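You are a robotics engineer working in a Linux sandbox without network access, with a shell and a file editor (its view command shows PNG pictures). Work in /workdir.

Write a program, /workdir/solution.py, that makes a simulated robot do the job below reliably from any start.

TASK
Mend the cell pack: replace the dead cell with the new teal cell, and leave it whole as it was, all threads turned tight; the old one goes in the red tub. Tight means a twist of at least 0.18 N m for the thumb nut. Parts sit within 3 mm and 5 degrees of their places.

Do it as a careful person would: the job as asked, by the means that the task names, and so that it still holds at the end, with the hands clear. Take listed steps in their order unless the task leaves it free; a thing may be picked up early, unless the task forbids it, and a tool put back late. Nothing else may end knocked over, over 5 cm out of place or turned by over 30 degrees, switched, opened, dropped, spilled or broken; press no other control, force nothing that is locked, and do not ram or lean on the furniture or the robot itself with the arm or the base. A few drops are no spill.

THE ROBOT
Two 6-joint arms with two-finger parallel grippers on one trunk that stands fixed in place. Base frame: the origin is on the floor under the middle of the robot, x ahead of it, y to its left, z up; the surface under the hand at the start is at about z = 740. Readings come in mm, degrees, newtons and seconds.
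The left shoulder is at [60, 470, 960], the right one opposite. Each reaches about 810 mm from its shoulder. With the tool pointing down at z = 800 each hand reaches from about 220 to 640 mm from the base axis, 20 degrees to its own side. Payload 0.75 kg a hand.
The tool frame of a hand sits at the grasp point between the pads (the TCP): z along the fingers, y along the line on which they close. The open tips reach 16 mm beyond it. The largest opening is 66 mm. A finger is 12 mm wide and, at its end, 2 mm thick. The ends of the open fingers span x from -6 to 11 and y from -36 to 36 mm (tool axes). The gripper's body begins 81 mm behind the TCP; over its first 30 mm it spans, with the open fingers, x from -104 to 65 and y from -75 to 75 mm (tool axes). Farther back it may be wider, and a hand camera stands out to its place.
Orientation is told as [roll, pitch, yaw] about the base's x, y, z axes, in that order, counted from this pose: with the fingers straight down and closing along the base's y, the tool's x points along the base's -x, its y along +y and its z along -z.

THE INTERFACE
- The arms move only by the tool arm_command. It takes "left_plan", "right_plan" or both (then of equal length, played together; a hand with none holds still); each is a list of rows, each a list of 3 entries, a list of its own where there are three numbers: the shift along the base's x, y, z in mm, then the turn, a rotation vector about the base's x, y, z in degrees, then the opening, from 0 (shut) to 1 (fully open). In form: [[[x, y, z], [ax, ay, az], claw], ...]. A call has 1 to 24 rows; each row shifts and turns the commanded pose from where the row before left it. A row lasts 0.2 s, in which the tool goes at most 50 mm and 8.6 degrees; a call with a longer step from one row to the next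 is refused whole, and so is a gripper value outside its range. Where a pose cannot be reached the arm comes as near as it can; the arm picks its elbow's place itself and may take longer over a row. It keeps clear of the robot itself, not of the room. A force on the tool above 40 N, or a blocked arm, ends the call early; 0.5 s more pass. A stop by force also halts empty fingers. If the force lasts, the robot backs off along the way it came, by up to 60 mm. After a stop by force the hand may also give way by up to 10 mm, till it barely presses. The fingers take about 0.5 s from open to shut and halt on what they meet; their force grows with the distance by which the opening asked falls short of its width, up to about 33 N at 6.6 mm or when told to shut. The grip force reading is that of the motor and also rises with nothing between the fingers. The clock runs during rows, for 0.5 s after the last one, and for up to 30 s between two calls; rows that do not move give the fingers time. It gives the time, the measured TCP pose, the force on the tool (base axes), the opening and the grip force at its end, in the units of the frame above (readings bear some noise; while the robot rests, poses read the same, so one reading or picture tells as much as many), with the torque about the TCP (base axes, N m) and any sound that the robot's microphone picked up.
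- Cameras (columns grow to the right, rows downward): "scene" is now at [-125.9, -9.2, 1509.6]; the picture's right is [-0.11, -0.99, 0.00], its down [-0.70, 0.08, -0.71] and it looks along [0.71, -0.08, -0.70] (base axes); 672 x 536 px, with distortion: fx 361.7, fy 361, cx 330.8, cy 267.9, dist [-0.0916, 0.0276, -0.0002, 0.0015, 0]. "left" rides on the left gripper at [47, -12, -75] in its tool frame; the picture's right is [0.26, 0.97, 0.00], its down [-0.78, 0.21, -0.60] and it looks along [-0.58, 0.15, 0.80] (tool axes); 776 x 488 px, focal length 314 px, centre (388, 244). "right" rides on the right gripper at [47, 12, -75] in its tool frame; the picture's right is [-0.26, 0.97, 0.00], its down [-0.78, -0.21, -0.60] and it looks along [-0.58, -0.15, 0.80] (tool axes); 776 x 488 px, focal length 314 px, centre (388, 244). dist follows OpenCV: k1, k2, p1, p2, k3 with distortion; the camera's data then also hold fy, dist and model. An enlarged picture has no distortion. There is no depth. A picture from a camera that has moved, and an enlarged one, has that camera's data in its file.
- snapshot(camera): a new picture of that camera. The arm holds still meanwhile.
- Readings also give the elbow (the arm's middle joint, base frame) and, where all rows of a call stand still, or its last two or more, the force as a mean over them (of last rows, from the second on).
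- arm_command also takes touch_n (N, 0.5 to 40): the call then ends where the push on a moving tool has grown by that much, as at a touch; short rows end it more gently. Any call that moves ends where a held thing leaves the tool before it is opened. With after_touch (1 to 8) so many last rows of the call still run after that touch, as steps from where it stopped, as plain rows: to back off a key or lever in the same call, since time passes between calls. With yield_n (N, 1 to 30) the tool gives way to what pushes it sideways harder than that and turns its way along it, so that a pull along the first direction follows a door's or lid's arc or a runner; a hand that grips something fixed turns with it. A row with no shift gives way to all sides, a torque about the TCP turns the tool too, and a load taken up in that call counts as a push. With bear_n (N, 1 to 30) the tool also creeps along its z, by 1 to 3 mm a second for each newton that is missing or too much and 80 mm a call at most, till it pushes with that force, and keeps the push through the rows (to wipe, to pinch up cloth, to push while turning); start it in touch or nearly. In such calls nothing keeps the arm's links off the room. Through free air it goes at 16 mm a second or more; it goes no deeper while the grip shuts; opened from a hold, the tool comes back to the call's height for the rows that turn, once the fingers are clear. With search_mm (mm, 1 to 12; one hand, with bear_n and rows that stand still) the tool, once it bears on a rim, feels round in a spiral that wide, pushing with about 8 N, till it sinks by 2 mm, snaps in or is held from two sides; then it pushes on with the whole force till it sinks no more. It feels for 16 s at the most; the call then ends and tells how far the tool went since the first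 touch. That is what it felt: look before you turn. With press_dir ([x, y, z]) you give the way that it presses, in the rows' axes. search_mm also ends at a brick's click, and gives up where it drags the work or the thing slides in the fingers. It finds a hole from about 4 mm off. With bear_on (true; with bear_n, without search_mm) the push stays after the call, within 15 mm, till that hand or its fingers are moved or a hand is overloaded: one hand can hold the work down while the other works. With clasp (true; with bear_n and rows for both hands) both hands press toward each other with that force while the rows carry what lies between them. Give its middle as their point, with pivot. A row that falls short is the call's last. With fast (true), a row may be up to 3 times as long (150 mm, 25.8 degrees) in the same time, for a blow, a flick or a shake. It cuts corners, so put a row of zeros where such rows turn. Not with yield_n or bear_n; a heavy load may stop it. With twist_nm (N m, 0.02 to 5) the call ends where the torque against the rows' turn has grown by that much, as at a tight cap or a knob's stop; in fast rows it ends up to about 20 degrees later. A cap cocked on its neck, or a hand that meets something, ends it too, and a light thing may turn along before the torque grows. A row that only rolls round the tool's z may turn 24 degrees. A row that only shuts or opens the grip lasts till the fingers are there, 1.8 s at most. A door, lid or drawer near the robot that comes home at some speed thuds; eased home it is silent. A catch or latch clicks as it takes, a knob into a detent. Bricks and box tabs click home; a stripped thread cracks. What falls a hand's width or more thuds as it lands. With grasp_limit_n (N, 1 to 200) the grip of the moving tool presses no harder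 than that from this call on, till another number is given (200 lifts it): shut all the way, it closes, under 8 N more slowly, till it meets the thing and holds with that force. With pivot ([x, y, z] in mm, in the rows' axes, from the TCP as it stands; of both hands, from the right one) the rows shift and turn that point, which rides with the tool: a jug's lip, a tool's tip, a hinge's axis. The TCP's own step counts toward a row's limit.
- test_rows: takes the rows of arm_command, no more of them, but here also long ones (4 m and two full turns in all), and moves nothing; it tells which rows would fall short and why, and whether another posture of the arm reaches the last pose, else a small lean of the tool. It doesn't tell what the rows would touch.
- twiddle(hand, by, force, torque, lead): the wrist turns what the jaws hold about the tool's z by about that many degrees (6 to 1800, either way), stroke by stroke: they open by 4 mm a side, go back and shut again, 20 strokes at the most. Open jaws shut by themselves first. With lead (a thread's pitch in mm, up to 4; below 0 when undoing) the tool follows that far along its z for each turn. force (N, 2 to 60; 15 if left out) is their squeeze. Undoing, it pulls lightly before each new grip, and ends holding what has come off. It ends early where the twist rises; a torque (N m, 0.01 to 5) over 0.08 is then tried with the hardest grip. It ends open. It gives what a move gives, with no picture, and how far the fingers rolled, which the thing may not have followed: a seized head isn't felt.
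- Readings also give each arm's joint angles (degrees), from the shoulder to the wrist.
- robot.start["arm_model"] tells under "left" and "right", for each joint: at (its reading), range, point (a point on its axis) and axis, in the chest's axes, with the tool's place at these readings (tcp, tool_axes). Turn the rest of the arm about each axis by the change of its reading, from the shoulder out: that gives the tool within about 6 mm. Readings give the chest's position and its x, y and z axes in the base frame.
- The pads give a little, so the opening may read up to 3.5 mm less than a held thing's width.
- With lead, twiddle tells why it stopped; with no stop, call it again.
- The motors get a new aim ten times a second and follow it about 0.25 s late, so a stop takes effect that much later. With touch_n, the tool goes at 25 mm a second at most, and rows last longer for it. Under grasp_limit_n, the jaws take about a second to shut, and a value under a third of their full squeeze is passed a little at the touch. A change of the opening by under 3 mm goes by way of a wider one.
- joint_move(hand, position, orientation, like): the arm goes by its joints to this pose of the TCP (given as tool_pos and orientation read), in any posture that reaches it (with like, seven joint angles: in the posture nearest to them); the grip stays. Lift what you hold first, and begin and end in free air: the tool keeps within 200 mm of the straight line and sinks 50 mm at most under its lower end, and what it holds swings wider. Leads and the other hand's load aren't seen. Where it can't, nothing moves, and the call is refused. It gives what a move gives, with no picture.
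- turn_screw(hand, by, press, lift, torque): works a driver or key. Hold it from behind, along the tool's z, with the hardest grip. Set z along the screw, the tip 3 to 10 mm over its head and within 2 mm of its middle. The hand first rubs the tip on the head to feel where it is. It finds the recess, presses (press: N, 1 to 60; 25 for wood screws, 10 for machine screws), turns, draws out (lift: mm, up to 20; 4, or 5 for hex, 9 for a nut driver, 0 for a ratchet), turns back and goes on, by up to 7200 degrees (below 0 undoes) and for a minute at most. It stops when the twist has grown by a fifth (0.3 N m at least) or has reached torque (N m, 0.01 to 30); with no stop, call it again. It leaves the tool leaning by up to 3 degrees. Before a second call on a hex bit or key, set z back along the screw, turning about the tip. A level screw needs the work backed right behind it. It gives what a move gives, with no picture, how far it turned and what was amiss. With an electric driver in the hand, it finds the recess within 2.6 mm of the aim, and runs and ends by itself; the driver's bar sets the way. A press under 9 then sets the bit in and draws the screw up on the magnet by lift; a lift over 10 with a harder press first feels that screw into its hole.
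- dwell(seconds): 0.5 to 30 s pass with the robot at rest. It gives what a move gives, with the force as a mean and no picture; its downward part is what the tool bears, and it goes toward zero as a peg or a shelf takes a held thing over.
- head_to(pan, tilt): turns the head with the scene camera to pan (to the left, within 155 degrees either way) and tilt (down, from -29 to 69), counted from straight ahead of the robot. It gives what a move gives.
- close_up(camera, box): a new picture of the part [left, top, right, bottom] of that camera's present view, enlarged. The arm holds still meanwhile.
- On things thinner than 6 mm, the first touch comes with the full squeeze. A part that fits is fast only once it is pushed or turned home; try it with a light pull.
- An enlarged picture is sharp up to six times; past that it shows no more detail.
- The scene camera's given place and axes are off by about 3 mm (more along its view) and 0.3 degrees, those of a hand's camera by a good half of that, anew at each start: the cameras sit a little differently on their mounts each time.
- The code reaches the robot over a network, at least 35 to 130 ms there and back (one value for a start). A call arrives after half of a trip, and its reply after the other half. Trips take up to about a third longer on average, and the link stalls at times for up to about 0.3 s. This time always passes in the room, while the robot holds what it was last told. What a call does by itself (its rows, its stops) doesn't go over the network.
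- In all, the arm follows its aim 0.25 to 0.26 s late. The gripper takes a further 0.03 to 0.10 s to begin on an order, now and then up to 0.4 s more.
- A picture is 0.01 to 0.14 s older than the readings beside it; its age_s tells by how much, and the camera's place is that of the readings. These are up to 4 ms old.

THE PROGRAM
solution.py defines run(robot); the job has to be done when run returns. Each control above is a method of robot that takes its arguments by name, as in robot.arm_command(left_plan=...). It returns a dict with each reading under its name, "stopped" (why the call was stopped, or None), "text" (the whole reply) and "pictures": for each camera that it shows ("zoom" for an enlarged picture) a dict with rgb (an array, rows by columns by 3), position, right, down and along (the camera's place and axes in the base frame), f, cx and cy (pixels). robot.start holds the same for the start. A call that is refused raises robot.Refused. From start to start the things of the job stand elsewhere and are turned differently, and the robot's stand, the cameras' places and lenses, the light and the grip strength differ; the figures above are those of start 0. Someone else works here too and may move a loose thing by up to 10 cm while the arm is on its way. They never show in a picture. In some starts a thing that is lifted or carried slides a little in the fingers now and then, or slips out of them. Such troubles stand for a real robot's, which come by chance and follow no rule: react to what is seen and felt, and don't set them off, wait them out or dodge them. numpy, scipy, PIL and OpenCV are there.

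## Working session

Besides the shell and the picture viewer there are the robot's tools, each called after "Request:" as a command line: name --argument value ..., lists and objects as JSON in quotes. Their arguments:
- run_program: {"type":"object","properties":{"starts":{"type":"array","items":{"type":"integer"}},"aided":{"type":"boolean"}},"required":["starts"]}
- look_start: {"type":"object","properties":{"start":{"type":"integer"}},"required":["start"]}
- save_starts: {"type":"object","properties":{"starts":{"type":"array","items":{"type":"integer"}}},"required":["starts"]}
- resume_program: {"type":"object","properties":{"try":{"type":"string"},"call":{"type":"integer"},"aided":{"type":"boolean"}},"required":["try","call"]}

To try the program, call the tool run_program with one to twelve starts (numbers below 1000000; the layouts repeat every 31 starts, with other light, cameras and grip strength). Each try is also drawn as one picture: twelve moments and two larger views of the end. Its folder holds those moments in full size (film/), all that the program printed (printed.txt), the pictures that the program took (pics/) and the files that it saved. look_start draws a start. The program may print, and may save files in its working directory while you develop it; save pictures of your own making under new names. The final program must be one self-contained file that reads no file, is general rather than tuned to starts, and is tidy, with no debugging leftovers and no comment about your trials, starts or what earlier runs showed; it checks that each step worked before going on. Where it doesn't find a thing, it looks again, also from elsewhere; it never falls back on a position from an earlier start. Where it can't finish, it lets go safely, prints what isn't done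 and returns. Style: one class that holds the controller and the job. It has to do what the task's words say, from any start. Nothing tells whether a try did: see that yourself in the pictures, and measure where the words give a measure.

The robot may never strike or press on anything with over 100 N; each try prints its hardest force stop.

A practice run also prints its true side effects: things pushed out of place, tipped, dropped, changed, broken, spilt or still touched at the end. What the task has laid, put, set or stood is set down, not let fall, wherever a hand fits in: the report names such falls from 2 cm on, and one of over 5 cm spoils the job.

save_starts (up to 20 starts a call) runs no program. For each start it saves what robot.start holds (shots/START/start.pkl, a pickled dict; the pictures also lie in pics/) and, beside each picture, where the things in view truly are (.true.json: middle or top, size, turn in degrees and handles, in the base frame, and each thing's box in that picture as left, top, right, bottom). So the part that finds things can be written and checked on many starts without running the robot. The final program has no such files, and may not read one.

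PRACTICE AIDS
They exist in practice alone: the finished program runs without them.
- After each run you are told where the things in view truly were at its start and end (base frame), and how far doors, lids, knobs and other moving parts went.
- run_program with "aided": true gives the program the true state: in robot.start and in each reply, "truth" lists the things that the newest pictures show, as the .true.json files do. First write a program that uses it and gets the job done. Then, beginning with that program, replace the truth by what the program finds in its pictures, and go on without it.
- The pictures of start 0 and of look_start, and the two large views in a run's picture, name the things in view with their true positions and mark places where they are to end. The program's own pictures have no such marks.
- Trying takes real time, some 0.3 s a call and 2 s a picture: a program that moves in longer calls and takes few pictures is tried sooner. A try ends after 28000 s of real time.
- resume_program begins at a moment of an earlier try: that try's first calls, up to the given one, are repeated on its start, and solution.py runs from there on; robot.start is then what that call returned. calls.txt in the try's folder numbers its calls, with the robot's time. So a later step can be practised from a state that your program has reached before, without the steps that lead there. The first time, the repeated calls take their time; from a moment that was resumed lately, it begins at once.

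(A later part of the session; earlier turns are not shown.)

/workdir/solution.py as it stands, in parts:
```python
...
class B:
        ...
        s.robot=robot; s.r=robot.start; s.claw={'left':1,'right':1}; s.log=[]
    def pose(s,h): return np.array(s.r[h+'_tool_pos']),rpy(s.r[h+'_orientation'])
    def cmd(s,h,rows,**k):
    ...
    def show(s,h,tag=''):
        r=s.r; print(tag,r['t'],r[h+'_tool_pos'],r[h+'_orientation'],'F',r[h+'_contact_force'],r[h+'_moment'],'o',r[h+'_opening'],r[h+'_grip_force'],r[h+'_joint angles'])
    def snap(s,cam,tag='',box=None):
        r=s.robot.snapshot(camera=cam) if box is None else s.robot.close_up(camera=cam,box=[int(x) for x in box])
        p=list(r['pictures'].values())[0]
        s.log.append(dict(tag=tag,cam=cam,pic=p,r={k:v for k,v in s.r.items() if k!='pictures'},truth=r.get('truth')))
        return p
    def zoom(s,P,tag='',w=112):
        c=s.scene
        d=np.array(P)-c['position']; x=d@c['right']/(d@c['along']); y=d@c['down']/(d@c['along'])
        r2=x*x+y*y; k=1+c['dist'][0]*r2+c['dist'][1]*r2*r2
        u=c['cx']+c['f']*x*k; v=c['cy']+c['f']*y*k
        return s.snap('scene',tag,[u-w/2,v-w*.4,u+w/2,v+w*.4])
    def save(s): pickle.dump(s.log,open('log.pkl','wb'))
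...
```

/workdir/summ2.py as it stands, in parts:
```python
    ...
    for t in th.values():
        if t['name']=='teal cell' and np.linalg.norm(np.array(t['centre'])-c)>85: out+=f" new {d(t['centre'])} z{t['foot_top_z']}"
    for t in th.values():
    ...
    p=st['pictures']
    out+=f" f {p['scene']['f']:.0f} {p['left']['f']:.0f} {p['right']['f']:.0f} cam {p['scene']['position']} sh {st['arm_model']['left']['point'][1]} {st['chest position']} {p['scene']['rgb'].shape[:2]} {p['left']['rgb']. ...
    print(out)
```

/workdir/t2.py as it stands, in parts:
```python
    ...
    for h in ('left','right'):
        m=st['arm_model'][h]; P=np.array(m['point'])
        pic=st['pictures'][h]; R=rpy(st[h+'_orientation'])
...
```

View /tmp/a.png

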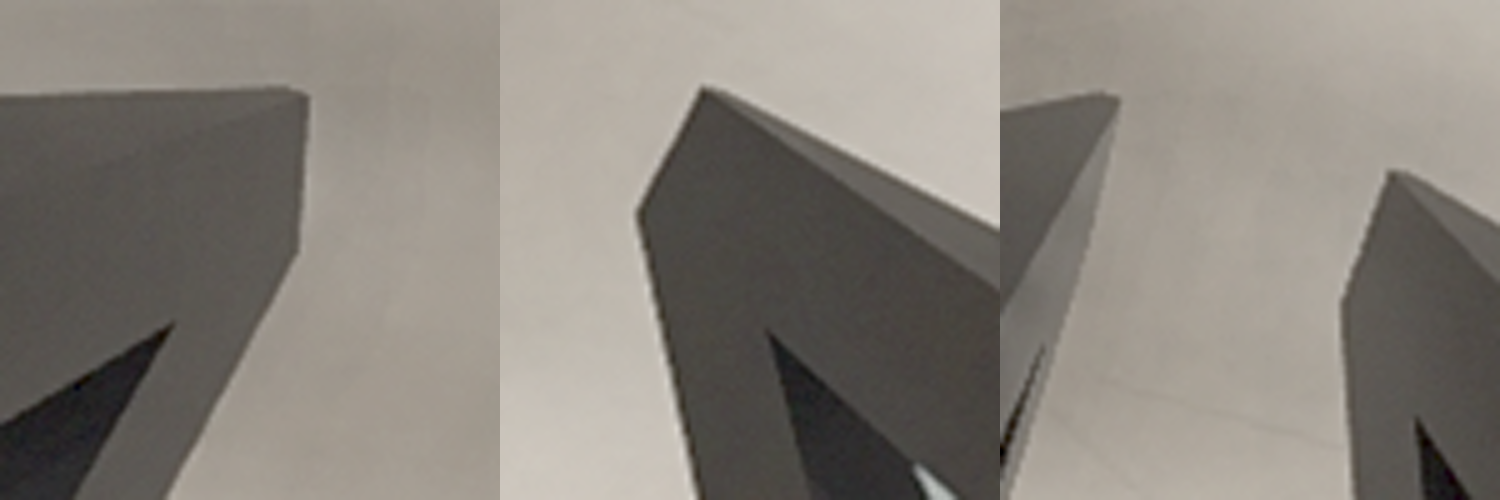

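```bash
mkdir -p /workdir/src && cd /workdir && cat > src/a_geom.py <<'E'
"""Mend the cell pack: swap its dead cell for the new one and screw it shut again.

The arms' readings are degrees off, so all fine work goes by sight: the outlines of simple
solid models are fitted to the pictures, and one Kalman filter holds the errors of both arms
and all cameras together with the poses of the parts.
Lengths are in mm and angles in degrees; a pose is a 4 x 4 matrix.
"""
from types import SimpleNamespace

import cv2
import numpy as np
from numpy.linalg import inv, norm

TABLE = 740.0
HANDS = ("left", "right")
JOINTS = [0, 1, 3, 4, 5, 6]                              # the readings that belong to real joints
SLACK = np.array([0.12, 1.22, 0.3, 0.08, 0.15, 0.1])     # by so much a joint trails its command
SPAN = 66.0                                              # the jaws' largest opening
TIP = 16.0                                               # the fingertips, beyond the TCP
PAD = 2.6                                                # the fingers' middle, along the tool's x


# ---------------------------------------------------------------- poses

def pose(shift=(0, 0, 0), turn=(0, 0, 0)):
    """The pose with this shift and this rotation vector."""
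    result = np.eye(4)
    result[:3, :3] = cv2.Rodrigues(np.radians(np.asarray(turn, float)))[0]
    result[:3, 3] = shift
    return result


def nudge(six):
    return pose(six[:3], six[3:])


def yawed(angle, shift=(0, 0, 0)):
    return pose(shift, (0, 0, angle))


def gap(to, start):
    """The shift and the rotation vector that lead from one pose to another, in outer axes."""
    turn = Rotation.from_matrix(to[:3, :3] @ start[:3, :3].T).as_rotvec(degrees=True)
    return np.concatenate([to[:3, 3] - start[:3, 3], turn])


def own_gap(to, start):
    """The same in the axes of the starting pose."""
    return gap(inv(start) @ to, np.eye(4))


def apply(frame, points):
    return np.asarray(points, float) @ frame[:3, :3].T + frame[:3, 3]


def raised(frame, height):
    return pose((0, 0, height)) @ frame


def heading(vector):
    return np.degrees(np.arctan2(vector[1], vector[0]))


def tilt(frame):
    return np.degrees(np.arccos(np.clip(frame[2, 2], -1, 1)))


def wrap(angle):
    return (angle + 180) % 360 - 180


def tool_at(point, yaw, lean=0):
    """The tool pointing down at a point, its fingers leaning toward the heading `yaw`."""
    return yawed(yaw, point) @ pose(turn=(0, 180 - lean, 0))

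E
sed -i 's/^from numpy.linalg import inv, norm/&\nfrom scipy.spatial.transform import Rotation/' src/a_geom.py
cat > src/b_models.py <<'E'

# ---------------------------------------------------------------- the parts' shapes
# A solid is a row: round or not, lowest corner, highest corner, colour. A part's origin is the
# middle of its underside; the pack's x runs along the cells and its label lies toward -y.

COLOUR = dict(table=(165, 155, 135), plate=(88, 90, 102), tray=(58, 58, 64), label=(185, 160, 40),
              black=(42, 42, 44), steel=(135, 135, 135), teal=(30, 125, 120), brown=(85, 50, 30),
              white=(175, 170, 162), brass=(140, 105, 35), blue=(25, 35, 75), orange=(190, 95, 35),
              slot=(115, 60, 30), nut=(50, 50, 54), hole=(15, 15, 15), red=(140, 50, 48),
              vague=(0, 0, 0))
POSTS = (-96.0, 96.0)
SOCKETS = (-65.0, -39.0, -13.0, 13.0, 39.0, 65.0)
STUD_TOP = 108.0


def block(colour, half_x, half_y, low, high, x=0.0, y=0.0):
    return (0, x - half_x, y - half_y, low, x + half_x, y + half_y, high) + COLOUR[colour]


def drum(colour, radius, low, high, x=0.0):
    return (1, x - radius, -radius, low, x + radius, radius, high) + COLOUR[colour]


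def base_shape():
    solids = [block("vague", 117, 41, 0, 5), block("plate", 115.8, 40, 5, 8.4),
              block("plate", 115.1, 39.3, 5, 9.1), block("tray", 84.8, 15.5, 9.1, 13.1),
              block("label", 42, 7.65, 9.1, 9.2, y=-28.85)]
    for x in POSTS:
        solids += [drum("vague", 7, 9.1, 52, x), drum("white", 7.95, 52, 78, x),
                   drum("steel", 3, 78, STUD_TOP, x)]
    for x in SOCKETS:
        solids += [drum("black", 12.3, 13.1, 25.1, x), drum("white", 13.3, 52, 62, x)]
    return np.array(solids)


def cell_shape(colour):
    return np.array([drum(colour, 8.95, 0, 65)])


def board_shape():
    return np.array([drum("brass", 7.95, 0, 10, x) for x in POSTS] + [block("blue", 88, 13, 2, 4)])


def cover_shape():
    return np.array([drum("orange", 10.8, 0, 9, x) for x in POSTS]
                    + [block("orange", 87.3, 17, 0.9, 7.75), block("orange", 86.5, 16.2, 0.1, 8.55)]
                    + [block("slot", 1.5, 10, 8.55, 8.6, 9 * i) for i in range(-7, 8)])


def nut_shape():
    return np.array([drum("nut", 6, 0, 4), drum("nut", 12.7, 4, 14.4), drum("hole", 3.15, 14.4, 14.45)])


# A finger, with y counted from its gripping edge: its straight outlines, and two hulls round it.
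FINGER_LINES = np.array([[(7.97, 2.95, 14), (13.25, 14.4, -12)], [(-2.81, 0.1, 14), (-18.69, 4.57, -30)],
                         [(6.5, -0.04, 16), (-1, -0.08, 16)]])
FINGER_HULLS = [np.array([(7.6, 0, 16), (7.6, 2.1, 16), (-2.1, 0, 16), (19, 5.5, -38.5), (18.6, 26, -38.5),
                          (-33, 8.5, -70), (-33, 24, -70), (20, 7, -70), (20, 24, -70)]),
                np.array([(x, y, z) for y in (6, 24.5)
                          for x, z in ((19, -38.5), (26.5, -45), (29, -51), (27, -57), (21, -62))])]

E
cat > src/c_vision.py <<'E'

# ---------------------------------------------------------------- outlines in pictures

def pixels(view, points):
    """Where points, given in the camera's frame, lie in its picture."""
    return view.centre + view.f * points[..., :2] / np.maximum(points[..., 2:], 1)


def sight_lines(view, spots):
    return np.c_[(spots - view.centre) / view.f, np.ones(len(spots))]


def sample(image, spots):
    grid = spots.reshape(len(spots), -1, 2).astype(np.float32)
    values = cv2.remap(image, grid, None, cv2.INTER_LINEAR, borderMode=cv2.BORDER_REPLICATE)
    return values.reshape(spots.shape[:-1] + image.shape[2:])


def in_sight(view, points):
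    """Which points lie within the picture and not behind the fingers."""
    spots = pixels(view, points)
    seen = (points[:, 2] > 20) & (spots > 3).all(1) & (spots < np.array(view.hidden.shape[::-1]) - 4).all(1)
    seen[seen] = view.hidden[spots[seen, 1].astype(int), spots[seen, 0].astype(int)] == 0
    return seen


def cast(bodies, rays):
    """How far along each ray from the camera the first of the bodies lies, and its colour."""
    depth = np.full(len(rays), np.inf)
    colour = np.tile(np.array(COLOUR["table"], float), (len(rays), 1))
    for frame, solids in bodies:
        eye, ways = inv(frame)[:3, 3], rays @ frame[:3, :3]
        ways = np.where(np.abs(ways) < 1e-9, 1e-9, ways)
        low, high = solids[:, 1:4] - eye, solids[:, 4:7] - eye
        a, b = low.min(0) / ways, high.max(0) / ways
        close = np.flatnonzero(np.minimum(a, b).max(1) <= np.maximum(a, b).min(1))
        ways, near, far = ways[close], -np.inf, np.inf
        for axis in range(3):
            a, b = low[:, axis] / ways[:, axis, None], high[:, axis] / ways[:, axis, None]
            near, far = np.maximum(near, np.minimum(a, b)), np.minimum(far, np.maximum(a, b))
        middle, radius = (low + high)[:, :2] / 2, (high - low)[:, 0] / 2
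        flat = (ways[:, :2] ** 2).sum(1, keepdims=True)
        along = ways[:, :2] @ middle.T / flat
        square = along ** 2 - ((middle ** 2).sum(1) - radius ** 2) / flat
        half, is_round = np.sqrt(np.maximum(square, 0)), solids[:, 0] > 0
        near = np.where(is_round, np.where(square > 0, np.maximum(near, along - half), np.inf), near)
        far = np.where(is_round, np.minimum(far, along + half), far)
        hits = np.where((near <= far) & (near > 0), near, np.inf)
        first = hits.min(1) < depth[close]
        depth[close[first]] = hits.min(1)[first]
        colour[close[first]] = solids[hits.argmin(1)[first], 7:]
    return depth, colour


def solid_edges(solid, eye, step):
    """Points along a solid's edges and contours, as fractions of its size, with their directions."""
    size = solid[4:7] - solid[1:4]
    levels = (0, 1) if size[2] > 0.3 else (1,)

    def spaced(length):
        count = int(length / step + 0.5)
        return (np.arange(count) + 0.5) / max(count, 1)

    def line(axis, corner):
        direction = np.eye(3)[axis]
        along = spaced(size[axis])[:, None]
        return np.array(corner) + along * direction, 0 * along + direction

    if not solid[0]:
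        return ([line(0, (0, side, z)) for side in (0, 1) for z in levels]
                + [line(1, (side, 0, z)) for side in (0, 1) for z in levels]
                + [line(2, (x, y, 0)) for x in (0, 1) for y in (0, 1)])
    angle = spaced(max(np.pi * size[0], 8 * step)) * 2 * np.pi
    cos, sin = np.cos(angle), np.sin(angle)
    edges = [(np.stack([0.5 + cos / 2, 0.5 + sin / 2, 0 * cos + z], 1), np.stack([-sin, cos, 0 * cos], 1))
             for z in levels]
    toward = eye[:2] - (solid[1:3] + solid[4:6]) / 2
    if norm(toward) > size[0] / 2:
        for side in (-1, 1):
            angle = np.arctan2(toward[1], toward[0]) + side * np.arccos(size[0] / 2 / norm(toward))
            edges.append(line(2, (0.5 + np.cos(angle) / 2, 0.5 + np.sin(angle) / 2, 0)))
    return edges


def across(view, frame, points, directions):
    """Unit normals, in the picture, of edges through these points."""
    run = pixels(view, apply(frame, points + 0.1 * directions)) - pixels(view, apply(frame, points))
    return run[:, ::-1] * (-1, 1) / (norm(run, axis=1, keepdims=True) + 1e-12)


def colour_key(before, after):
    """Weights under which the step from one colour to the other reads 1; hue counts most."""
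    change = np.log(after + 40.0) - np.log(before + 40.0)
    key = change - 0.75 * change.mean(1, keepdims=True)
    return key / np.maximum((key * change).sum(1, keepdims=True), 0.01)


def outline(view, frame, own, others, spacing):
    """The colour edges that should show of a part that lies at `frame` before the camera.

    `own` lists its bodies, as (pose in the part, solids); `others` those that may hide or back it.
    """
    points, directions = [], []
    for place, solids in own:
        eye = inv(frame @ place)[:3, 3]
        for solid in solids:
            low, high = solid[1:4], solid[4:7]
            step = spacing * max(norm((low + high) / 2 - eye), 40) / view.f
            shares, runs = map(np.concatenate, zip(*solid_edges(solid, eye, step)))
            points.append(apply(place, low + shares * (high - low)))
            directions.append(runs @ place[:3, :3].T)
    points, directions = np.concatenate(points), np.concatenate(directions)
    bodies = [(frame @ place, solids) for place, solids in own] + others
    ahead = apply(frame, points)
    seen = in_sight(view, ahead)
    seen[seen] = (1 - cast(bodies, ahead[seen])[0]) * norm(ahead[seen], axis=1) < 0.4
    points, spots = points[seen], pixels(view, ahead[seen])
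    normals = across(view, frame, points, directions[seen])
    a, b, c, d = (cast(bodies, sight_lines(view, spots + side * normals))[1] for side in (-2.5, -0.5, 0.5, 2.5))
    plain = (a == b).all(1) & (c == d).all(1) & (b != c).any(1) & b.any(1) & c.any(1)
    return SimpleNamespace(points=points[plain], normals=normals[plain], keys=colour_key(b[plain], c[plain]))


def find_edges(view, frame, marks, reach):
    """For each mark of an outline, the matching edge within so many pixels, and whether there is one."""
    spots, normals = pixels(view, apply(frame, marks.points)), marks.normals
    steps = np.arange(-reach - 1.5, reach + 1.6, 0.5)
    probe = spots[:, None] + steps[:, None] * normals[:, None]
    beside = (normals[:, ::-1] * (-1, 1))[:, None]
    colours = sum(sample(view.smooth, probe + side * beside) for side in (-1.5, 0, 1.5)) / 3
    profile = (np.log(colours + 40) * marks.keys[:, None]).sum(2)
    slope, steps = profile[:, 4:] - profile[:, :-4], steps[2:-2]
    inner = slope[:, 1:-1]
    peaks = (inner >= slope[:, :-2]) & (inner > slope[:, 2:]) & (inner > 0.12)
    merit = peaks * np.minimum(inner, 0.5) * np.exp(-(steps[1:-1] / reach) ** 2)
    rows, best = np.arange(len(spots)), merit.argmax(1) + 1
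    # The logarithm shifts an edge toward its dark side, so the plain colours place it.
    profile = (colours * (marks.keys / (colours[rows, best + 2] + 40))[:, None]).sum(2)
    slope = profile[:, 4:] - profile[:, :-4]
    for _ in range(2):
        here = slope[rows, best]
        best = np.clip(best + (slope[rows, best + 1] > here) - (slope[rows, best - 1] > here), 1, len(steps) - 2)
    a, b, c = slope[rows, best - 1], slope[rows, best], slope[rows, best + 1]
    offset = steps[best] + 0.5 * np.clip(0.5 * (a - c) / np.minimum(a - 2 * b + c, -1e-6), -0.5, 0.5)
    return spots + offset[:, None] * normals, merit.max(1) > 0


def pixel_rates(view, frame, points, normals):
    """How fast each point crosses its edge in the picture as the part shifts and turns."""
    ahead = apply(frame, points)
    depth = ahead[:, 2:]
    rate = view.f * np.c_[normals / depth, -(normals * ahead[:, :2]).sum(1, keepdims=True) / depth ** 2]
    rate = rate @ frame[:3, :3]
    return np.c_[rate, np.radians(np.cross(points, rate))]


def rough_fit(view, frame, marks, doubt, blur, random):
    """Search at random, from blurred to sharp, for the pose whose outline fits best."""
    root = np.linalg.cholesky(doubt)
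    tries, scale, count = np.zeros((1, 6)), 1.0, 2500
    logs = np.log(view.smooth + 40)
    while True:
        image = cv2.GaussianBlur(logs, (0, 0), blur)
        tries = np.r_[tries, random.choice(tries, count) + scale * random.normal(size=(count, 6)) @ root.T]
        turns = Rotation.from_rotvec(tries[:, 3:], degrees=True).as_matrix()
        spots = pixels(view, apply(frame, marks.points @ turns.transpose(0, 2, 1) + tries[:, None, :3]))
        step = sample(image, spots + blur * marks.normals) - sample(image, spots - blur * marks.normals)
        merit = np.clip((step * marks.keys).sum(2), -0.1, 0.4).mean(1)
        tries = tries[np.argsort(-merit)[:10]]
        if blur < 1.8:
            return frame @ nudge(tries[0])
        blur, scale, count = blur * 0.6, scale * 0.4, 700


def fine_fit(view, frame, trace, expected, doubt):
    """Draw an outline onto the edges near it. `trace` gives the outline for a pose."""
    prior = inv(doubt)
    for reach in (6, 4, 2.5):
        marks = trace(frame, 5)
        if len(marks.points) < 12:
            return None
        edges, found = find_edges(view, frame, marks, reach)
        points, normals, edges = marks.points[found], marks.normals[found], edges[found]
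        for _ in range(5):
            miss = ((pixels(view, apply(frame, points)) - edges) * normals).sum(1)
            rates = pixel_rates(view, frame, points, normals)
            weights = 0.25 / (1 + (miss / (reach / 3)) ** 2) ** 2
            knowledge = rates.T @ (rates * weights[:, None])
            pull = rates.T @ (weights * miss) + prior @ own_gap(frame, expected)
            frame = frame @ nudge(-np.linalg.solve(knowledge + prior, pull))
    matched = int((np.abs(miss) < 1.2).sum())
    return SimpleNamespace(frame=frame, knowledge=knowledge, matched=matched, share=matched / len(found))


def fit(view, expected, doubt, trace):
    """The best fit of an outline near the expected pose, or None if too little of it shows."""
    marks = trace(expected, 8)
    if len(marks.points) < 8:
        return None
    rates = pixel_rates(view, expected, marks.points, marks.normals)
    unsure = np.sqrt(np.mean(((rates @ doubt) * rates).sum(1)))
    random = np.random.default_rng(0)
    some = random.permutation(len(marks.points))[:200]
    marks = SimpleNamespace(points=marks.points[some], normals=marks.normals[some], keys=marks.keys[some])
    best = fine_fit(view, expected, trace, expected, doubt) if unsure < 5 else None
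    for _ in range(4 if unsure > 5 else 2):
        if best and best.share > 0.85:
            break
        start = rough_fit(view, expected, marks, doubt, np.clip(unsure / 3, 2, 8), random)
        other = fine_fit(view, start, trace, expected, doubt)
        if other and (not best or other.matched * other.share > best.matched * best.share):
            best = other
    return best

E
cat > src/d_state.py <<'E'

class Mender:
    """The controller and the job."""

    def __init__(self, robot):
        self.robot = robot
        self.reading = robot.start
        self.state, self.doubt, self.slots = np.zeros(0), np.zeros((0, 0)), {}
        self.things = {}
        self.arms = {}
        self.forget("scene", [4, 4, 6, 0.35, 0.35, 0.35])
        for hand in HANDS:
            self.add_arm(hand)

    # ------------------------------------------------------------ what is known

    def forget(self, key, spread):
        """Make a part of the filter's state unknown to within this spread, adding it if it is new."""
        if key not in self.slots:
            self.slots[key] = np.arange(len(spread)) + len(self.state)
            self.state = np.pad(self.state, (0, len(spread)))
            self.doubt = np.pad(self.doubt, (0, len(spread)))
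        slot = self.slots[key]
        self.state[slot] = self.doubt[slot] = self.doubt[:, slot] = 0
        self.loosen(key, spread)

    def loosen(self, key, spread):
        self.doubt[self.slots[key], self.slots[key]] += np.square(spread)

    def add_arm(self, hand):
        start = self.robot.start
        model = start["arm_model"][hand]
        chest = pose(start["chest position"])
        chest[:3, :3] = np.array(start["chest axes"]).T
        tool = pose(model["tcp"])
        tool[:3, :3] = Rotation.from_matrix(np.array(model["tool_axes"]).T).as_matrix()
        axes = np.array(model["axis"])[JOINTS] @ chest[:3, :3].T
        zero = np.array(model["at"])[JOINTS]
        self.arms[hand] = arm = SimpleNamespace(
            axes=axes / norm(axes, axis=1, keepdims=True), points=apply(chest, np.array(model["point"])[JOINTS]),
            limits=np.array(model["range"])[JOINTS], zero=zero, tool=chest @ tool,
            angles=zero, aim=zero, offset=np.zeros(6), claw=1.0,
            mount=inv(self.read_tool(hand)) @ self.camera_pose(start["pictures"][hand]))
        self.forget((hand, "joints"), [2, 1.5, 2, 4, 3, 3])
        self.forget((hand, "sag"), [0.5, 0.5, 0.3, 0.3])
        self.forget((hand, "stand"), [1, 1, 1.5, 0.2, 0.2, 0.01])
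        self.forget((hand, "mount"), [2, 2, 2, 0.2, 0.2, 0.2])
        self.forget((hand, "drift"), DRIFT)
        # The joints' errors turn the hand by degrees, but shift it by millimetres only.
        rates = self.rates(lambda: self.where(hand))[:3]
        shared = self.doubt @ rates.T
        self.doubt -= shared @ inv(rates @ shared + 36 * np.eye(3)) @ shared.T

    def read_tool(self, hand):
        tool = pose(self.reading[hand + "_tool_pos"])
        tool[:3, :3] = Rotation.from_euler("xyz", self.reading[hand + "_orientation"], degrees=True).as_matrix()
        return tool @ pose(turn=(0, 180, 0))

    @staticmethod
    def camera_pose(picture):
        camera = pose(picture["position"])
        axes = np.array([picture["right"], picture["down"], picture["along"]]).T
        camera[:3, :3] = Rotation.from_matrix(axes).as_matrix()
        return camera

    def chain(self, hand, angles):
        """The tool's pose by the robot's own model, and its rates for each joint."""
        arm = self.arms[hand]
        link, axes, points = np.eye(4), [], []
        for axis, point, angle in zip(arm.axes, arm.points, angles - arm.zero):
            axes.append(link[:3, :3] @ axis)
            points.append(apply(link, point))
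            joint = pose(turn=axis * angle)
            joint[:3, 3] = point - joint[:3, :3] @ point
            link = link @ joint
        tool, axes = link @ arm.tool, np.array(axes)
        return tool, np.hstack([np.radians(np.cross(axes, tool[:3, 3] - points)), axes]).T

    def true_tool(self, hand, angles):
        """Where the tool truly is at these readings, and its rates for each joint."""
        errors = {key: self.state[self.slots[hand, key]] for key in ("joints", "sag", "stand", "drift")}
        levers = np.degrees(self.chain(hand, angles)[1][2, 1:5]) / (400, 400, 200, 200)
        tool, rates = self.chain(hand, angles + errors["joints"] + np.r_[0, errors["sag"] * levers, 0])
        shoulder = self.arms[hand].points[1]
        return pose(shoulder) @ nudge(errors["stand"]) @ pose(-shoulder) @ tool @ nudge(errors["drift"]), rates

    def where(self, name):
        """The pose of a hand or a thing."""
        if name is None:
            return np.eye(4)
        if name in HANDS:
            return self.true_tool(name, self.arms[name].angles)[0]
        thing = self.things[name]
        return self.where(thing.on) @ thing.pose @ nudge(self.state[self.slots[name]])

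    def note(self, name, on, place, spread, solids=None):
        """Record that a thing is on the table (None), on the pack or in a hand, at a pose relative to it."""
        solids = self.things[name].solids if solids is None else solids
        self.things[name] = SimpleNamespace(on=on, pose=place, solids=solids)
        self.forget(name, spread)

    def hand_over(self, name, to, spread):
        self.note(name, to, inv(self.where(to)) @ self.where(name), spread)

    def rates(self, measure):
        """How a pose changes, in its own axes, with each number of the state."""
        back, rates = inv(measure()), np.zeros((6, len(self.state)))
        for i in range(len(self.state)):
            self.state[i] += 1e-3
            change = back @ measure()
            self.state[i] -= 1e-3
            rates[:3, i] = change[:3, 3] * 1e3
            rates[3:, i] = np.degrees([change[2, 1], change[0, 2], change[1, 0]]) * 1e3
        return rates

    # ------------------------------------------------------------ looking

    def look(self, camera, box=None):
        """A picture, made ready for fitting."""
        if box is None:
            picture = self.robot.snapshot(camera=camera)["pictures"][camera]
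        else:
            picture = self.robot.close_up(camera=camera, box=[int(side) for side in box])["pictures"]["zoom"]
        return self.make_view(camera, picture)

    def make_view(self, camera, picture):
        rgb = np.asarray(picture["rgb"], np.float32)
        view = SimpleNamespace(camera=camera, given=self.camera_pose(picture), f=picture["f"],
                               centre=np.array([picture["cx"], picture["cy"]]) - 0.5,
                               smooth=cv2.GaussianBlur(rgb, (0, 0), 0.8), hidden=np.zeros(rgb.shape[:2], np.uint8))
        if "dist" in picture:
            lens = np.array([[view.f, 0, view.centre[0]], [0, picture["fy"], view.centre[1]], [0, 0, 1]])
            ideal = np.array([[view.f, 0, view.centre[0]], [0, view.f, view.centre[1]], [0, 0, 1]])
            view.smooth = cv2.undistort(view.smooth, lens, np.array(picture["dist"], float), None, ideal)
        if camera in HANDS:
            tool = inv(self.eye(view)) @ self.where(camera)
            for hull in FINGER_HULLS:
                for corners in self.on_fingers(camera, hull):
                    spots = pixels(view, apply(tool, corners)).astype(np.int32)
                    cv2.fillConvexPoly(view.hidden, cv2.convexHull(spots), 1)
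            view.hidden = cv2.dilate(view.hidden, np.ones((11, 11), np.uint8))
        return view

    def on_fingers(self, hand, points):
        half = self.reading[hand + "_opening"] / 2
        return [(points + (0, half, 0)) * (1, side, 1) for side in (-1, 1)]

    def eye(self, view):
        """The true pose of the camera that has just taken this view."""
        if view.camera == "scene":
            return view.given @ nudge(self.state[self.slots["scene"]])
        hand = view.camera
        return self.where(hand) @ nudge(self.state[self.slots[hand, "mount"]]) @ self.arms[hand].mount

    def learn(self, view, name, trace, least):
        """Fit an outline and, if at least this share of it matches, take the result into the state."""
        def measure():
            return inv(self.eye(view)) @ self.where(name)

        rates = self.rates(measure)
        shared = self.doubt @ rates.T
        floor = np.diag(np.square(FIT_FLOOR))
        doubt = rates @ shared + floor
        result = fit(view, measure(), doubt, trace)
        if result is None or result.share < least:
            return False
        gain, kept = shared @ inv(doubt), floor @ inv(doubt) @ own_gap(result.frame, measure())
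        for _ in range(3):
            self.state += shared @ np.linalg.solve(doubt - 0.99 * floor, own_gap(result.frame, measure()) - kept)
        self.doubt -= gain @ (doubt - inv(inv(doubt) + result.knowledge)) @ gain.T
        self.doubt = (self.doubt + self.doubt.T) / 2
        return True

    def tracer(self, view, name):
        """A function that gives the outline of a thing, with all that is on it, for a pose and spacing."""
        back, eye = inv(self.where(name)), inv(self.eye(view))
        own, others = [], []
        for other, thing in self.things.items():
            if name in (other, thing.on):
                own.append((back @ self.where(other), thing.solids))
            else:
                others.append((eye @ self.where(other), thing.solids))
        return lambda frame, spacing: outline(view, frame, own, others, spacing)

    def see(self, view, name, least=0.6):
        """Whether the thing shows near where it is expected; what is known of it is brought up to date."""
        return self.learn(view, name, self.tracer(view, name), least)

    def see_fingers(self, view):
        """Learn from the fingers' outlines how the camera sits on the hand."""
        lines = np.concatenate(self.on_fingers(view.camera, FINGER_LINES))
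        insides = np.repeat(self.on_fingers(view.camera, np.array([PAD, 3, 0])), 20 * len(FINGER_LINES), 0)
        points = np.concatenate([np.linspace(a, b, 20) for a, b in lines])
        directions = np.repeat(lines[:, 1] - lines[:, 0], 20, 0)
        keys = colour_key(np.array([COLOUR["black"]]), np.array([COLOUR["steel"]])).repeat(len(points), 0)

        def trace(frame, _):
            normals = across(view, frame, points, directions)
            outward = pixels(view, apply(frame, points)) - pixels(view, apply(frame, insides))
            return SimpleNamespace(points=points, normals=normals * np.sign((normals * outward).sum(1))[:, None], keys=keys)

        return self.learn(view, view.camera, trace, 0.7)

E
cat >> src/a_geom.py <<'E'
E
python3 - <<'E'
s=open('src/a_geom.py').read()
s=s.replace("SPAN = 66.0","DRIFT = np.array([0.3, 0.3, 0.3, 0.1, 0.1, 0.1])         # what the calibration leaves unexplained\nFIT_FLOOR = [0.1, 0.1, 0.1, 0.05, 0.05, 0.05]            # no fit is trusted further than this\nSPAN = 66.0")
open('src/a_geom.py','w').write(s)
E
cat > src/e_move.py <<'E'
    # ------------------------------------------------------------ moving

    def take(self, reading):
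        """Take in the readings that a call gave back."""
        self.reading = reading
        for hand, arm in self.arms.items():
            angles = np.array(reading[hand + "_joint angles"])[JOINTS]
            tool, rates = self.chain(hand, angles)
            # The tool's pose is read more finely than the joints are.
            angles = angles + np.linalg.solve(rates.T @ rates + np.eye(6), rates.T @ gap(self.read_tool(hand), tool))
            keep = np.exp(-norm(angles - arm.angles) / 40)
            slot = self.slots[hand, "drift"]
            self.state[slot] *= keep
            self.doubt[slot] *= keep
            self.doubt[:, slot] *= keep
            self.loosen((hand, "drift"), DRIFT * np.sqrt(1 - keep ** 2))
            arm.angles = angles
        return reading

    def solve(self, hand, goal, angles=None):
        """The joint readings that put the tool truly at the goal, or None if it is out of reach."""
        arm = self.arms[hand]
        angles = arm.angles if angles is None else angles
        for _ in range(30):
            tool, rates = self.true_tool(hand, angles)
            miss = gap(goal, tool)
            if norm(miss) < 0.02:
                within = (angles > arm.limits[:, 0] + 3).all() and (angles < arm.limits[:, 1] - 3).all()
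                return angles if within else None
            step = np.linalg.solve(rates.T @ rates + 1e-3 * np.eye(6), rates.T @ miss)
            angles = angles + step * min(1, 25 / np.abs(step).max())
        return None

    def command(self, hand, aims, **options):
        """Send the motors' aims, one row each; a step too long for a row is divided."""
        arm = self.arms[hand]
        rows, ends, before = [], [], arm.aim
        for aim in aims:
            step = gap(self.chain(hand, aim)[0], self.chain(hand, before)[0])
            parts = int(max(norm(step[:3]) / 45, norm(step[3:]) / 8)) + 1
            for end in np.linspace(before, aim, parts + 1)[1:]:
                step = gap(self.chain(hand, end)[0], self.chain(hand, before)[0])
                rows.append([step[:3].tolist(), step[3:].tolist(), float(arm.claw)])
                ends.append(end)
                before = end
        for first in range(0, len(rows), 24):
            self.take(self.robot.arm_command(**{hand + "_plan": rows[first:first + 24]}, **options))
            arm.aim = ends[first:first + 24][-1]
            if self.reading["stopped"]:
                arm.aim = arm.angles + arm.offset
                return False
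        return True

    def follow(self, hand, path, free=True, rest=1, **options):
        """Lead the joints along a path, each aim ahead by what friction holds that joint back."""
        arm = self.arms[hand]
        start = before = arm.angles
        lead = np.clip(arm.aim - arm.offset - start, -SLACK, SLACK)
        aims = []
        for angles in path:
            lead = np.where(np.abs(angles - before) > 0.02, SLACK * np.sign(angles - before), lead)
            aims.append(angles + arm.offset + lead)
            before = angles
        done = self.command(hand, aims + aims[-1:] * rest, **options)
        if done and free:
            lag = arm.aim - arm.offset - arm.angles
            slid = np.abs(arm.angles - start) > 0.3
            arm.offset = arm.offset + 0.5 * (lag - np.where(slid, lead, np.clip(lag, -SLACK, SLACK)))
        return done

    def line(self, hand, goal, step):
        """The joints' path for a straight move of the tool, in steps of so many mm."""
        start = self.where(hand)
        way = gap(goal, start)
        path, angles = [], None
        for share in np.linspace(0, 1, int(max(norm(way[:3]) / step, norm(way[3:]) / min(step, 7))) + 2)[1:]:
            between = pose(turn=share * way[3:]) @ start
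            between[:3, 3] = start[:3, 3] + share * way[:3]
            angles = self.solve(hand, between, angles)
            if angles is None:
                raise RuntimeError("the %s hand cannot reach its goal" % hand)
            path.append(angles)
        return path

    def move(self, hand, goal, step=25, **options):
        return self.follow(hand, self.line(hand, goal, step), **options)

    def settle(self, hand, goal, within=0.6, tries=12):
        """Edge the tool toward the goal till it is there; a degree counts as 1.5 mm."""
        arm = self.arms[hand]
        weights = np.array([1, 1, 0.5, 1.0, 1.0, 1.5])
        for _ in range(tries):
            tool, rates = self.true_tool(hand, arm.angles)
            miss = gap(goal, tool) * weights
            if norm(miss) < within:
                return True
            rates = rates * weights[:, None]
            step = np.linalg.solve(rates.T @ rates + 0.05 * np.eye(6), rates.T @ miss)
            if abs(step[1]) < 0.25:     # the shoulder sticks most: leave small errors to the others
                step = np.linalg.solve(rates.T @ rates + np.diag([0.05, 1e6, 0.05, 0.05, 0.05, 0.05]), rates.T @ miss)
            lag = arm.aim - arm.offset - arm.angles
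            way = np.sign(step) * (np.abs(step) > 0.02)
            lead = way * np.maximum(way * lag, 0.8 * SLACK)
            self.command(hand, [arm.angles + arm.offset + lead + 0.8 * step] * 2)
        return False

    def grip(self, hand, opening, **options):
        """Set the jaws to this opening; gives the opening that they come to."""
        arm = self.arms[hand]
        arm.claw = min(opening / SPAN, 1)
        self.command(hand, [arm.aim] * 2, **options)
        return self.reading[hand + "_opening"]

E
cat > src/x_dev.py <<'E'

# ======== development hooks
import pickle as _pk, time as _time, os as _os, glob as _glob, traceback as _tb
from PIL import Image as _Im
np.set_printoptions(precision=2, suppress=True, linewidth=200)
class _Count:
    def __init__(s, r, n=0): s._r = r; s.n = n; s.start = r.start; s.Refused = r.Refused; s.truth = None; s.log = []
    def __getattr__(s, k):
        f = getattr(s._r, k)
        def g(**kw):
            s.n += 1
            r = f(**kw)
            if r.get('truth'): s.truth = r['truth']
            extra = [l for l in r['text'].split('\n') if not l.startswith(('t:', 'left_', 'right_', 'chest', 'head pan', 'left joints', 'right joints', 'taken')) and 'times; it has' not in l]
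            if extra or r['stopped']: print('  !', s.n, k, r['stopped'], extra)
            return r
        return g
_fit = fit
_cur = {}
def fit(view, expected, doubt, trace):
    t = _time.process_time(); r = _fit(view, expected, doubt, trace); m = _cur['m']
    if r is None: print('  fit', m.robot.n, view.camera, _cur.get('name'), 'None')
    else: print('  fit', m.robot.n, view.camera, _cur.get('name'), r.matched, '%.2f' % r.share, own_gap(r.frame, expected), '%.1fs' % (_time.process_time() - t))
    T = r.frame if r else expected; mk = trace(T, 4)
    im = np.clip(view.smooth, 0, 255).astype(np.uint8).copy(); sc = 1
    if len(mk.points):
        p = pixels(view, apply(T, mk.points)); e, ok = find_edges(view, T, mk, 2.5); d = norm(e - p, axis=1)
        for a, o, dd in zip(p, ok, d): cv2.circle(im, tuple(np.round(a * 16).astype(int)), 12, (0, 255, 0) if o and dd < 1.2 else (255, 0, 255), -1, cv2.LINE_AA, 4)
    _os.makedirs('fits', exist_ok=True); _Im.fromarray(im).save('fits/%04d_%s.jpg' % (m.robot.n, str(_cur.get('name')).replace(' ', '_')), quality=88)
    return r
class Dev(Mender):
    def learn(self, view, name, trace, least):
        _cur['name'] = name; _cur['m'] = self
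        return Mender.learn(self, view, name, trace, least)
    def dump(self):
        d = {k: v for k, v in self.__dict__.items() if k != 'robot'}
        d['reading'] = {k: v for k, v in d['reading'].items() if k != 'pictures'}
        return d
    def make_view(self, camera, picture):
        _os.makedirs('views', exist_ok=True)
        p = dict(picture); p['rgb'] = cv2.imencode('.png', np.asarray(p['rgb']))[1]
        _pk.dump((camera, p, self.dump(), self.robot.truth), open('views/%04d.pkl' % self.robot.n, 'wb'))
        return Mender.make_view(self, camera, picture)
    def mark(self, tag):
        print('MARK', tag, self.robot.n, 't', self.reading['t']); _pk.dump(self.dump(), open('state_%d.pkl' % self.robot.n, 'wb'))
    def command(self, hand, aims, **o):
        r = Mender.command(self, hand, aims, **o); a = self.arms[hand]
        self.robot.log.append((self.robot.n, hand, _cur.get('mode'), len(aims), a.aim.copy(), a.angles.copy(), a.offset.copy()))
        return r
    def settle(self, hand, goal, *a, **k):
        n = self.robot.n; e = gap(goal, self.where(hand)); _cur['mode'] = 'settle'
        r = Mender.settle(self, hand, goal, *a, **k); _cur['mode'] = None
        print('  settle', n, self.robot.n - n, r, e, gap(goal, self.where(hand))); return r
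    def show(self, h, tag=''):
        r = self.reading; T = inv(self.where('pack')) @ self.where(h); a = self.arms[h]
        print(tag, self.robot.n, r['t'], 'in pack', T[:3, 3], 'z', T[:2, 2] * 57.3, 'yaw %.1f' % heading(-T[:3, 0]), 'F', r[h + '_contact_force'], r[h + '_moment'], 'o', r[h + '_opening'], r[h + '_grip_force'], 'lag', a.aim - a.offset - a.angles)
    def truth(self, *names):
        for t in self.robot.truth or []:
            if t['name'] in names: print('   truth', t['name'], t.get('centre'), t['yaw'], t.get('tilt'), t.get('foot_top_z'))
    def zoom(self, P, w=112):
        c = self.scene0
        d = np.array(P) - c['position']; x = d @ c['right'] / (d @ c['along']); y = d @ c['down'] / (d @ c['along'])
        r2 = x * x + y * y; k = 1 + c['dist'][0] * r2 + c['dist'][1] * r2 * r2
        u = c['cx'] + c['f'] * x * k; v = c['cy'] + c['f'] * y * k
        return self.look('scene', [u - w / 2, v - w * .4, u + w / 2, v + w * .4])
def run(robot):
    if RESUME:
        m = Dev.__new__(Dev); m.__dict__.update(_pk.load(open(_glob.glob('/workdir/runs/%s/state_%d.pkl' % RESUME)[0], 'rb'))); m.robot = _Count(robot, RESUME[1])
    else:
        m = Dev(_Count(robot)); m.scene0 = {k: v for k, v in robot.start['pictures']['scene'].items() if k != 'rgb'}
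    try: experiment(m)
    except Exception: _tb.print_exc(file=__import__('sys').stdout)
    m.mark('end'); _pk.dump(m.robot.log, open('moves.pkl', 'wb')); print('cpu', _time.process_time())
E
cat > exp.py <<'E'
RESUME=None
def experiment(m):
    b=[t for t in m.robot.start['truth'] if t['name']=='cell pack base'][0]
    m.note('pack',None,yawed(b['yaw'],b['centre'][:2]+[TABLE]),[3,3,.01,.01,.01,1],base_shape())
    tiny=[.01]*6
    for i,x in enumerate(SOCKETS): m.note('cell %d'%i,'pack',pose((x,0,13)),tiny,cell_shape('brown' if i==3 else 'teal'))
    m.note('board','pack',pose((0,0,78)),tiny,board_shape()); m.note('cover','pack',pose((0,0,88)),tiny,cover_shape())
    for i,x in enumerate(POSTS): m.note('nut %d'%i,'pack',pose((x,0,97)),tiny,nut_shape())
    h='left'
    m.move('right',tool_at((290,-330,1070),0))
    m.move(h,tool_at((300,400,1070),0))
    m.see(m.zoom(apply(m.where('pack'),(0,0,50))),'pack')
    for p,y in (((0,-35,175),90),((60,0,160),180),((0,-35,160),90),((-60,0,160),0)):
        m.move(h,m.where('pack')@tool_at(p,y)); m.settle(h,m.where('pack')@tool_at(p,y))
        v=m.look(h); m.see_fingers(v); m.see(v,'pack'); m.show(h)
        print({k:m.state[s] for k,s in m.slots.items() if k[0]=='left' or k in('pack','scene')})
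    m.mark('calibrated')
    # can the pack be moved?
    g=m.where('pack')@tool_at((0,0,135),0); m.move(h,g); m.settle(h,g); m.see(m.look(h),'pack')
    g=m.where('pack')@tool_at((0,0,100),0); m.move(h,g,8); m.settle(h,g); m.show(h)
    m.grip(h,0); m.show(h,'grip'); m.see(m.look(h),'pack'); m.zoom(apply(m.where('pack'),(0,0,70)))
    m.mark('gripped')
    for i in range(5):
        g=m.where('pack')@tool_at((-10*(i+1),0,100),0); m.command(h,[m.solve(h,g)+m.arms[h].offset]*3); m.show(h,'pull')
    m.zoom(apply(m.where('pack'),(0,0,70))); m.truth('cell pack base')
E
cat > build.sh <<'E'
#!/bin/bash
cd /workdir; cat src/[a-w]_*.py src/x_dev.py exp.py > solution.py; python3 -m py_compile solution.py
E
chmod +x build.sh; ./build.sh
```

```text
(no output)
```

Request:
run_program --starts '[5]' --aided true

```text
start 5: the program ran to its end; ended at 81 s after 68 calls; force stops 0; side effects: pack cover is still touched; picture: runs/010_start5/film.png
truly, at the start (base frame, mm): cell pack base middle [475.0, 215.0, 794.0], turned -106.0 degrees; teal cell middle [494.0, 278.0, 785.0], turned -106.0 degrees; teal cell middle [486.0, 253.0, 785.0], turned -106.0 degrees; teal cell middle [479.0, 228.0, 785.0], turned -106.0 degrees; teal cell middle [639.0, 115.0, 772.0], turned 174.0 degrees; teal cell middle [464.0, 178.0, 785.0], turned -106.0 degrees; teal cell middle [457.0, 153.0, 785.0], turned -106.0 degrees; cell spacer middle [475.0, 215.0, 805.0], turned -106.0 degrees; charge board middle [475.0, 216.0, 823.0], turned -106.0 degrees; pack cover middle [475.0, 215.0, 832.0], turned -106.0 degrees; thumb nut middle [502.0, 308.0, 844.0], turned -106.0 degrees; thumb nut middle [449.0, 123.0, 844.0], turned -106.0 degrees; dead cell middle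 [472.0, 203.0, 785.0], turned -106.0 degrees; red tub top [432.0, -28.0, 744.0], turned -90.0 degrees; reject tub middle [432.0, -28.0, 757.0], turned -90.0 degrees; cell holder middle [587.0, -28.0, 750.0], turned -90.0 degrees
truly, at the end (base frame, mm): cell pack base middle [482.0, 243.0, 794.0], turned -107.0 degrees; teal cell middle [502.0, 305.0, 785.0], turned -107.0 degrees; teal cell middle [494.0, 281.0, 785.0], turned -107.0 degrees; teal cell middle [486.0, 256.0, 785.0], turned -107.0 degrees; teal cell middle [639.0, 115.0, 772.0], turned 174.0 degrees; teal cell middle [471.0, 206.0, 785.0], turned -107.0 degrees; teal cell middle [463.0, 181.0, 785.0], turned -107.0 degrees; cell spacer middle [482.0, 243.0, 805.0], turned -107.0 degrees; charge board middle [482.0, 243.0, 823.0], turned -107.0 degrees; pack cover middle [482.0, 243.0, 832.0], turned -107.0 degrees; thumb nut middle [511.0, 335.0, 844.0], turned -107.0 degrees; thumb nut middle [454.0, 152.0, 844.0], turned -107.0 degrees; dead cell middle [479.0, 231.0, 785.0], turned -107.0 degrees; red tub top [432.0, -28.0, 744.0], turned -90.0 degrees; reject tub middle [432.0, -28.0, 757.0], turned -90.0 degrees; leaflet middle [786.0, 323.0, 873.0], turned -96.0 degrees
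.97, -0.93, -0.  , -0.  , -0.  , -0.51])}
  settle 35 12 False [ 2.87  0.57  3.8   0.26 -1.94 -0.29] [-0.49 -1.64 -0.55 -0.28 -0.36  0.05]
  fit 48 left left 117 0.97 [ 0.03 -0.03 -0.01  0.01  0.01  0.  ] 0.0s
  fit 48 left pack 606 0.93 [ 0.25 -0.41 -0.3  -0.06  0.15 -0.03] 0.2s
 48 59.8 in pack [-62.28   0.19 160.71] z [-0.05 -0.39] yaw -0.0 F [0.2, 0.7, 0.9] [-0.01, 0.26, -0.04] o 66.0 0.0 lag [ 0.28  0.01  0.47 -0.49 -0.67  0.45]
{'scene': array([-0.58,  1.44, -5.1 ,  0.33,  0.03,  0.02]), ('left', 'joints'): array([ 2.5 ,  0.57, -0.34, -6.77,  0.04,  1.48]), ('left', 'sag'): array([ 0.05,  0.08, -0.03, -0.02]), ('left', 'stand'): array([ 0.01, -0.34,  0.19,  0.1 , -0.05, -0.  ]), ('left', 'mount'): array([-1.09,  2.11,  1.52, -0.17,  0.06, -0.08]), ('left', 'drift'): array([ 0.21,  0.12, -0.07, -0.02, -0.04, -0.02]), 'pack': array([-1.64, -0.11, -0.  , -0.  , -0.  , -0.53])}
MARK calibrated 48 t 59.8
  settle 49 6 True [ 0.64 -1.92  1.64  0.06 -0.57  0.34] [ 0.37 -0.15 -0.31 -0.02 -0.31  0.14]
  fit 56 left pack 621 0.97 [ 0.86 -0.43 -0.15  0.1  -0.03  0.01] 0.2s
  settle 57 2 True [-0.61  1.17 -1.12  0.19 -0.25  0.02] [-0.25  0.3   0.22  0.03 -0.19  0.07]
 59 72.4 in pack [ 0.22  0.33 99.78] z [ 0.08 -0.18] yaw -0.1 F [4.7, -2.7, -0.5] [-0.01, 0.17, 0.01] o 66.0 0.0 lag [ 0.19 -0.01 -0.   -0.54  0.19  0.43]
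grip 60 74.3 in pack [-0.26 -0.27 99.85] z [-0.12 -0.29] yaw -0.1 F [3.4, -1.1, 0.3] [-0.15, 0.42, -0.01] o 32.8 32.7 lag [ 0.16  0.02 -0.04 -0.35  0.04  0.32]
  fit 61 left pack 569 0.90 [ 0.4  -0.16 -0.11  0.04 -0.03 -0.03] 0.2s
MARK gripped 62 t 74.3
pull 63 76.1 in pack [-0.89  0.14 99.8 ] z [ 0.34 -0.16] yaw -0.1 F [11.9, -11.8, 2.5] [0.43, 0.28, 0.05] o 32.8 33.3 lag [-0.89 -0.47  0.81 -0.41 -0.41 -0.62]
pull 64 77.3 in pack [-1.03  0.01 99.84] z [1.14 0.1 ] yaw -0.2 F [14.5, -18.3, 0.1] [0.4, 0.14, 0.15] o 32.8 33.1 lag [-1.74 -0.55  0.98 -1.22 -0.04 -0.98]
pull 65 78.5 in pack [-9.   -1.54 99.67] z [ 1.48 -0.21] yaw -1.2 F [11.9, -18.8, 0.0] [0.24, 0.1, -0.04] o 32.8 33.0 lag [-1.87 -0.47  0.78 -1.68 -0.18  0.1 ]
pull 66 79.7 in pack [-18.3   -1.74  99.69] z [ 1.58 -0.38] yaw -1.3 F [9.7, -16.4, -0.2] [-0.01, 0.02, -0.04] o 32.8 33.0 lag [-1.91 -0.49  0.83 -1.83 -0.39  0.28]
pull 67 81.0 in pack [-30.42  -0.78  99.59] z [ 1.53 -0.27] yaw -1.4 F [12.5, -16.3, 1.6] [0.16, 0.26, -0.14] o 32.8 32.8 lag [-1.68 -0.48  0.77 -1.76 -0.29  0.5 ]
   truth cell pack base [482.0, 243.0, 794.0] -107.0 0 [740.0, 848.0]
MARK end 68 t 81.0
cpu 5.017796968
```

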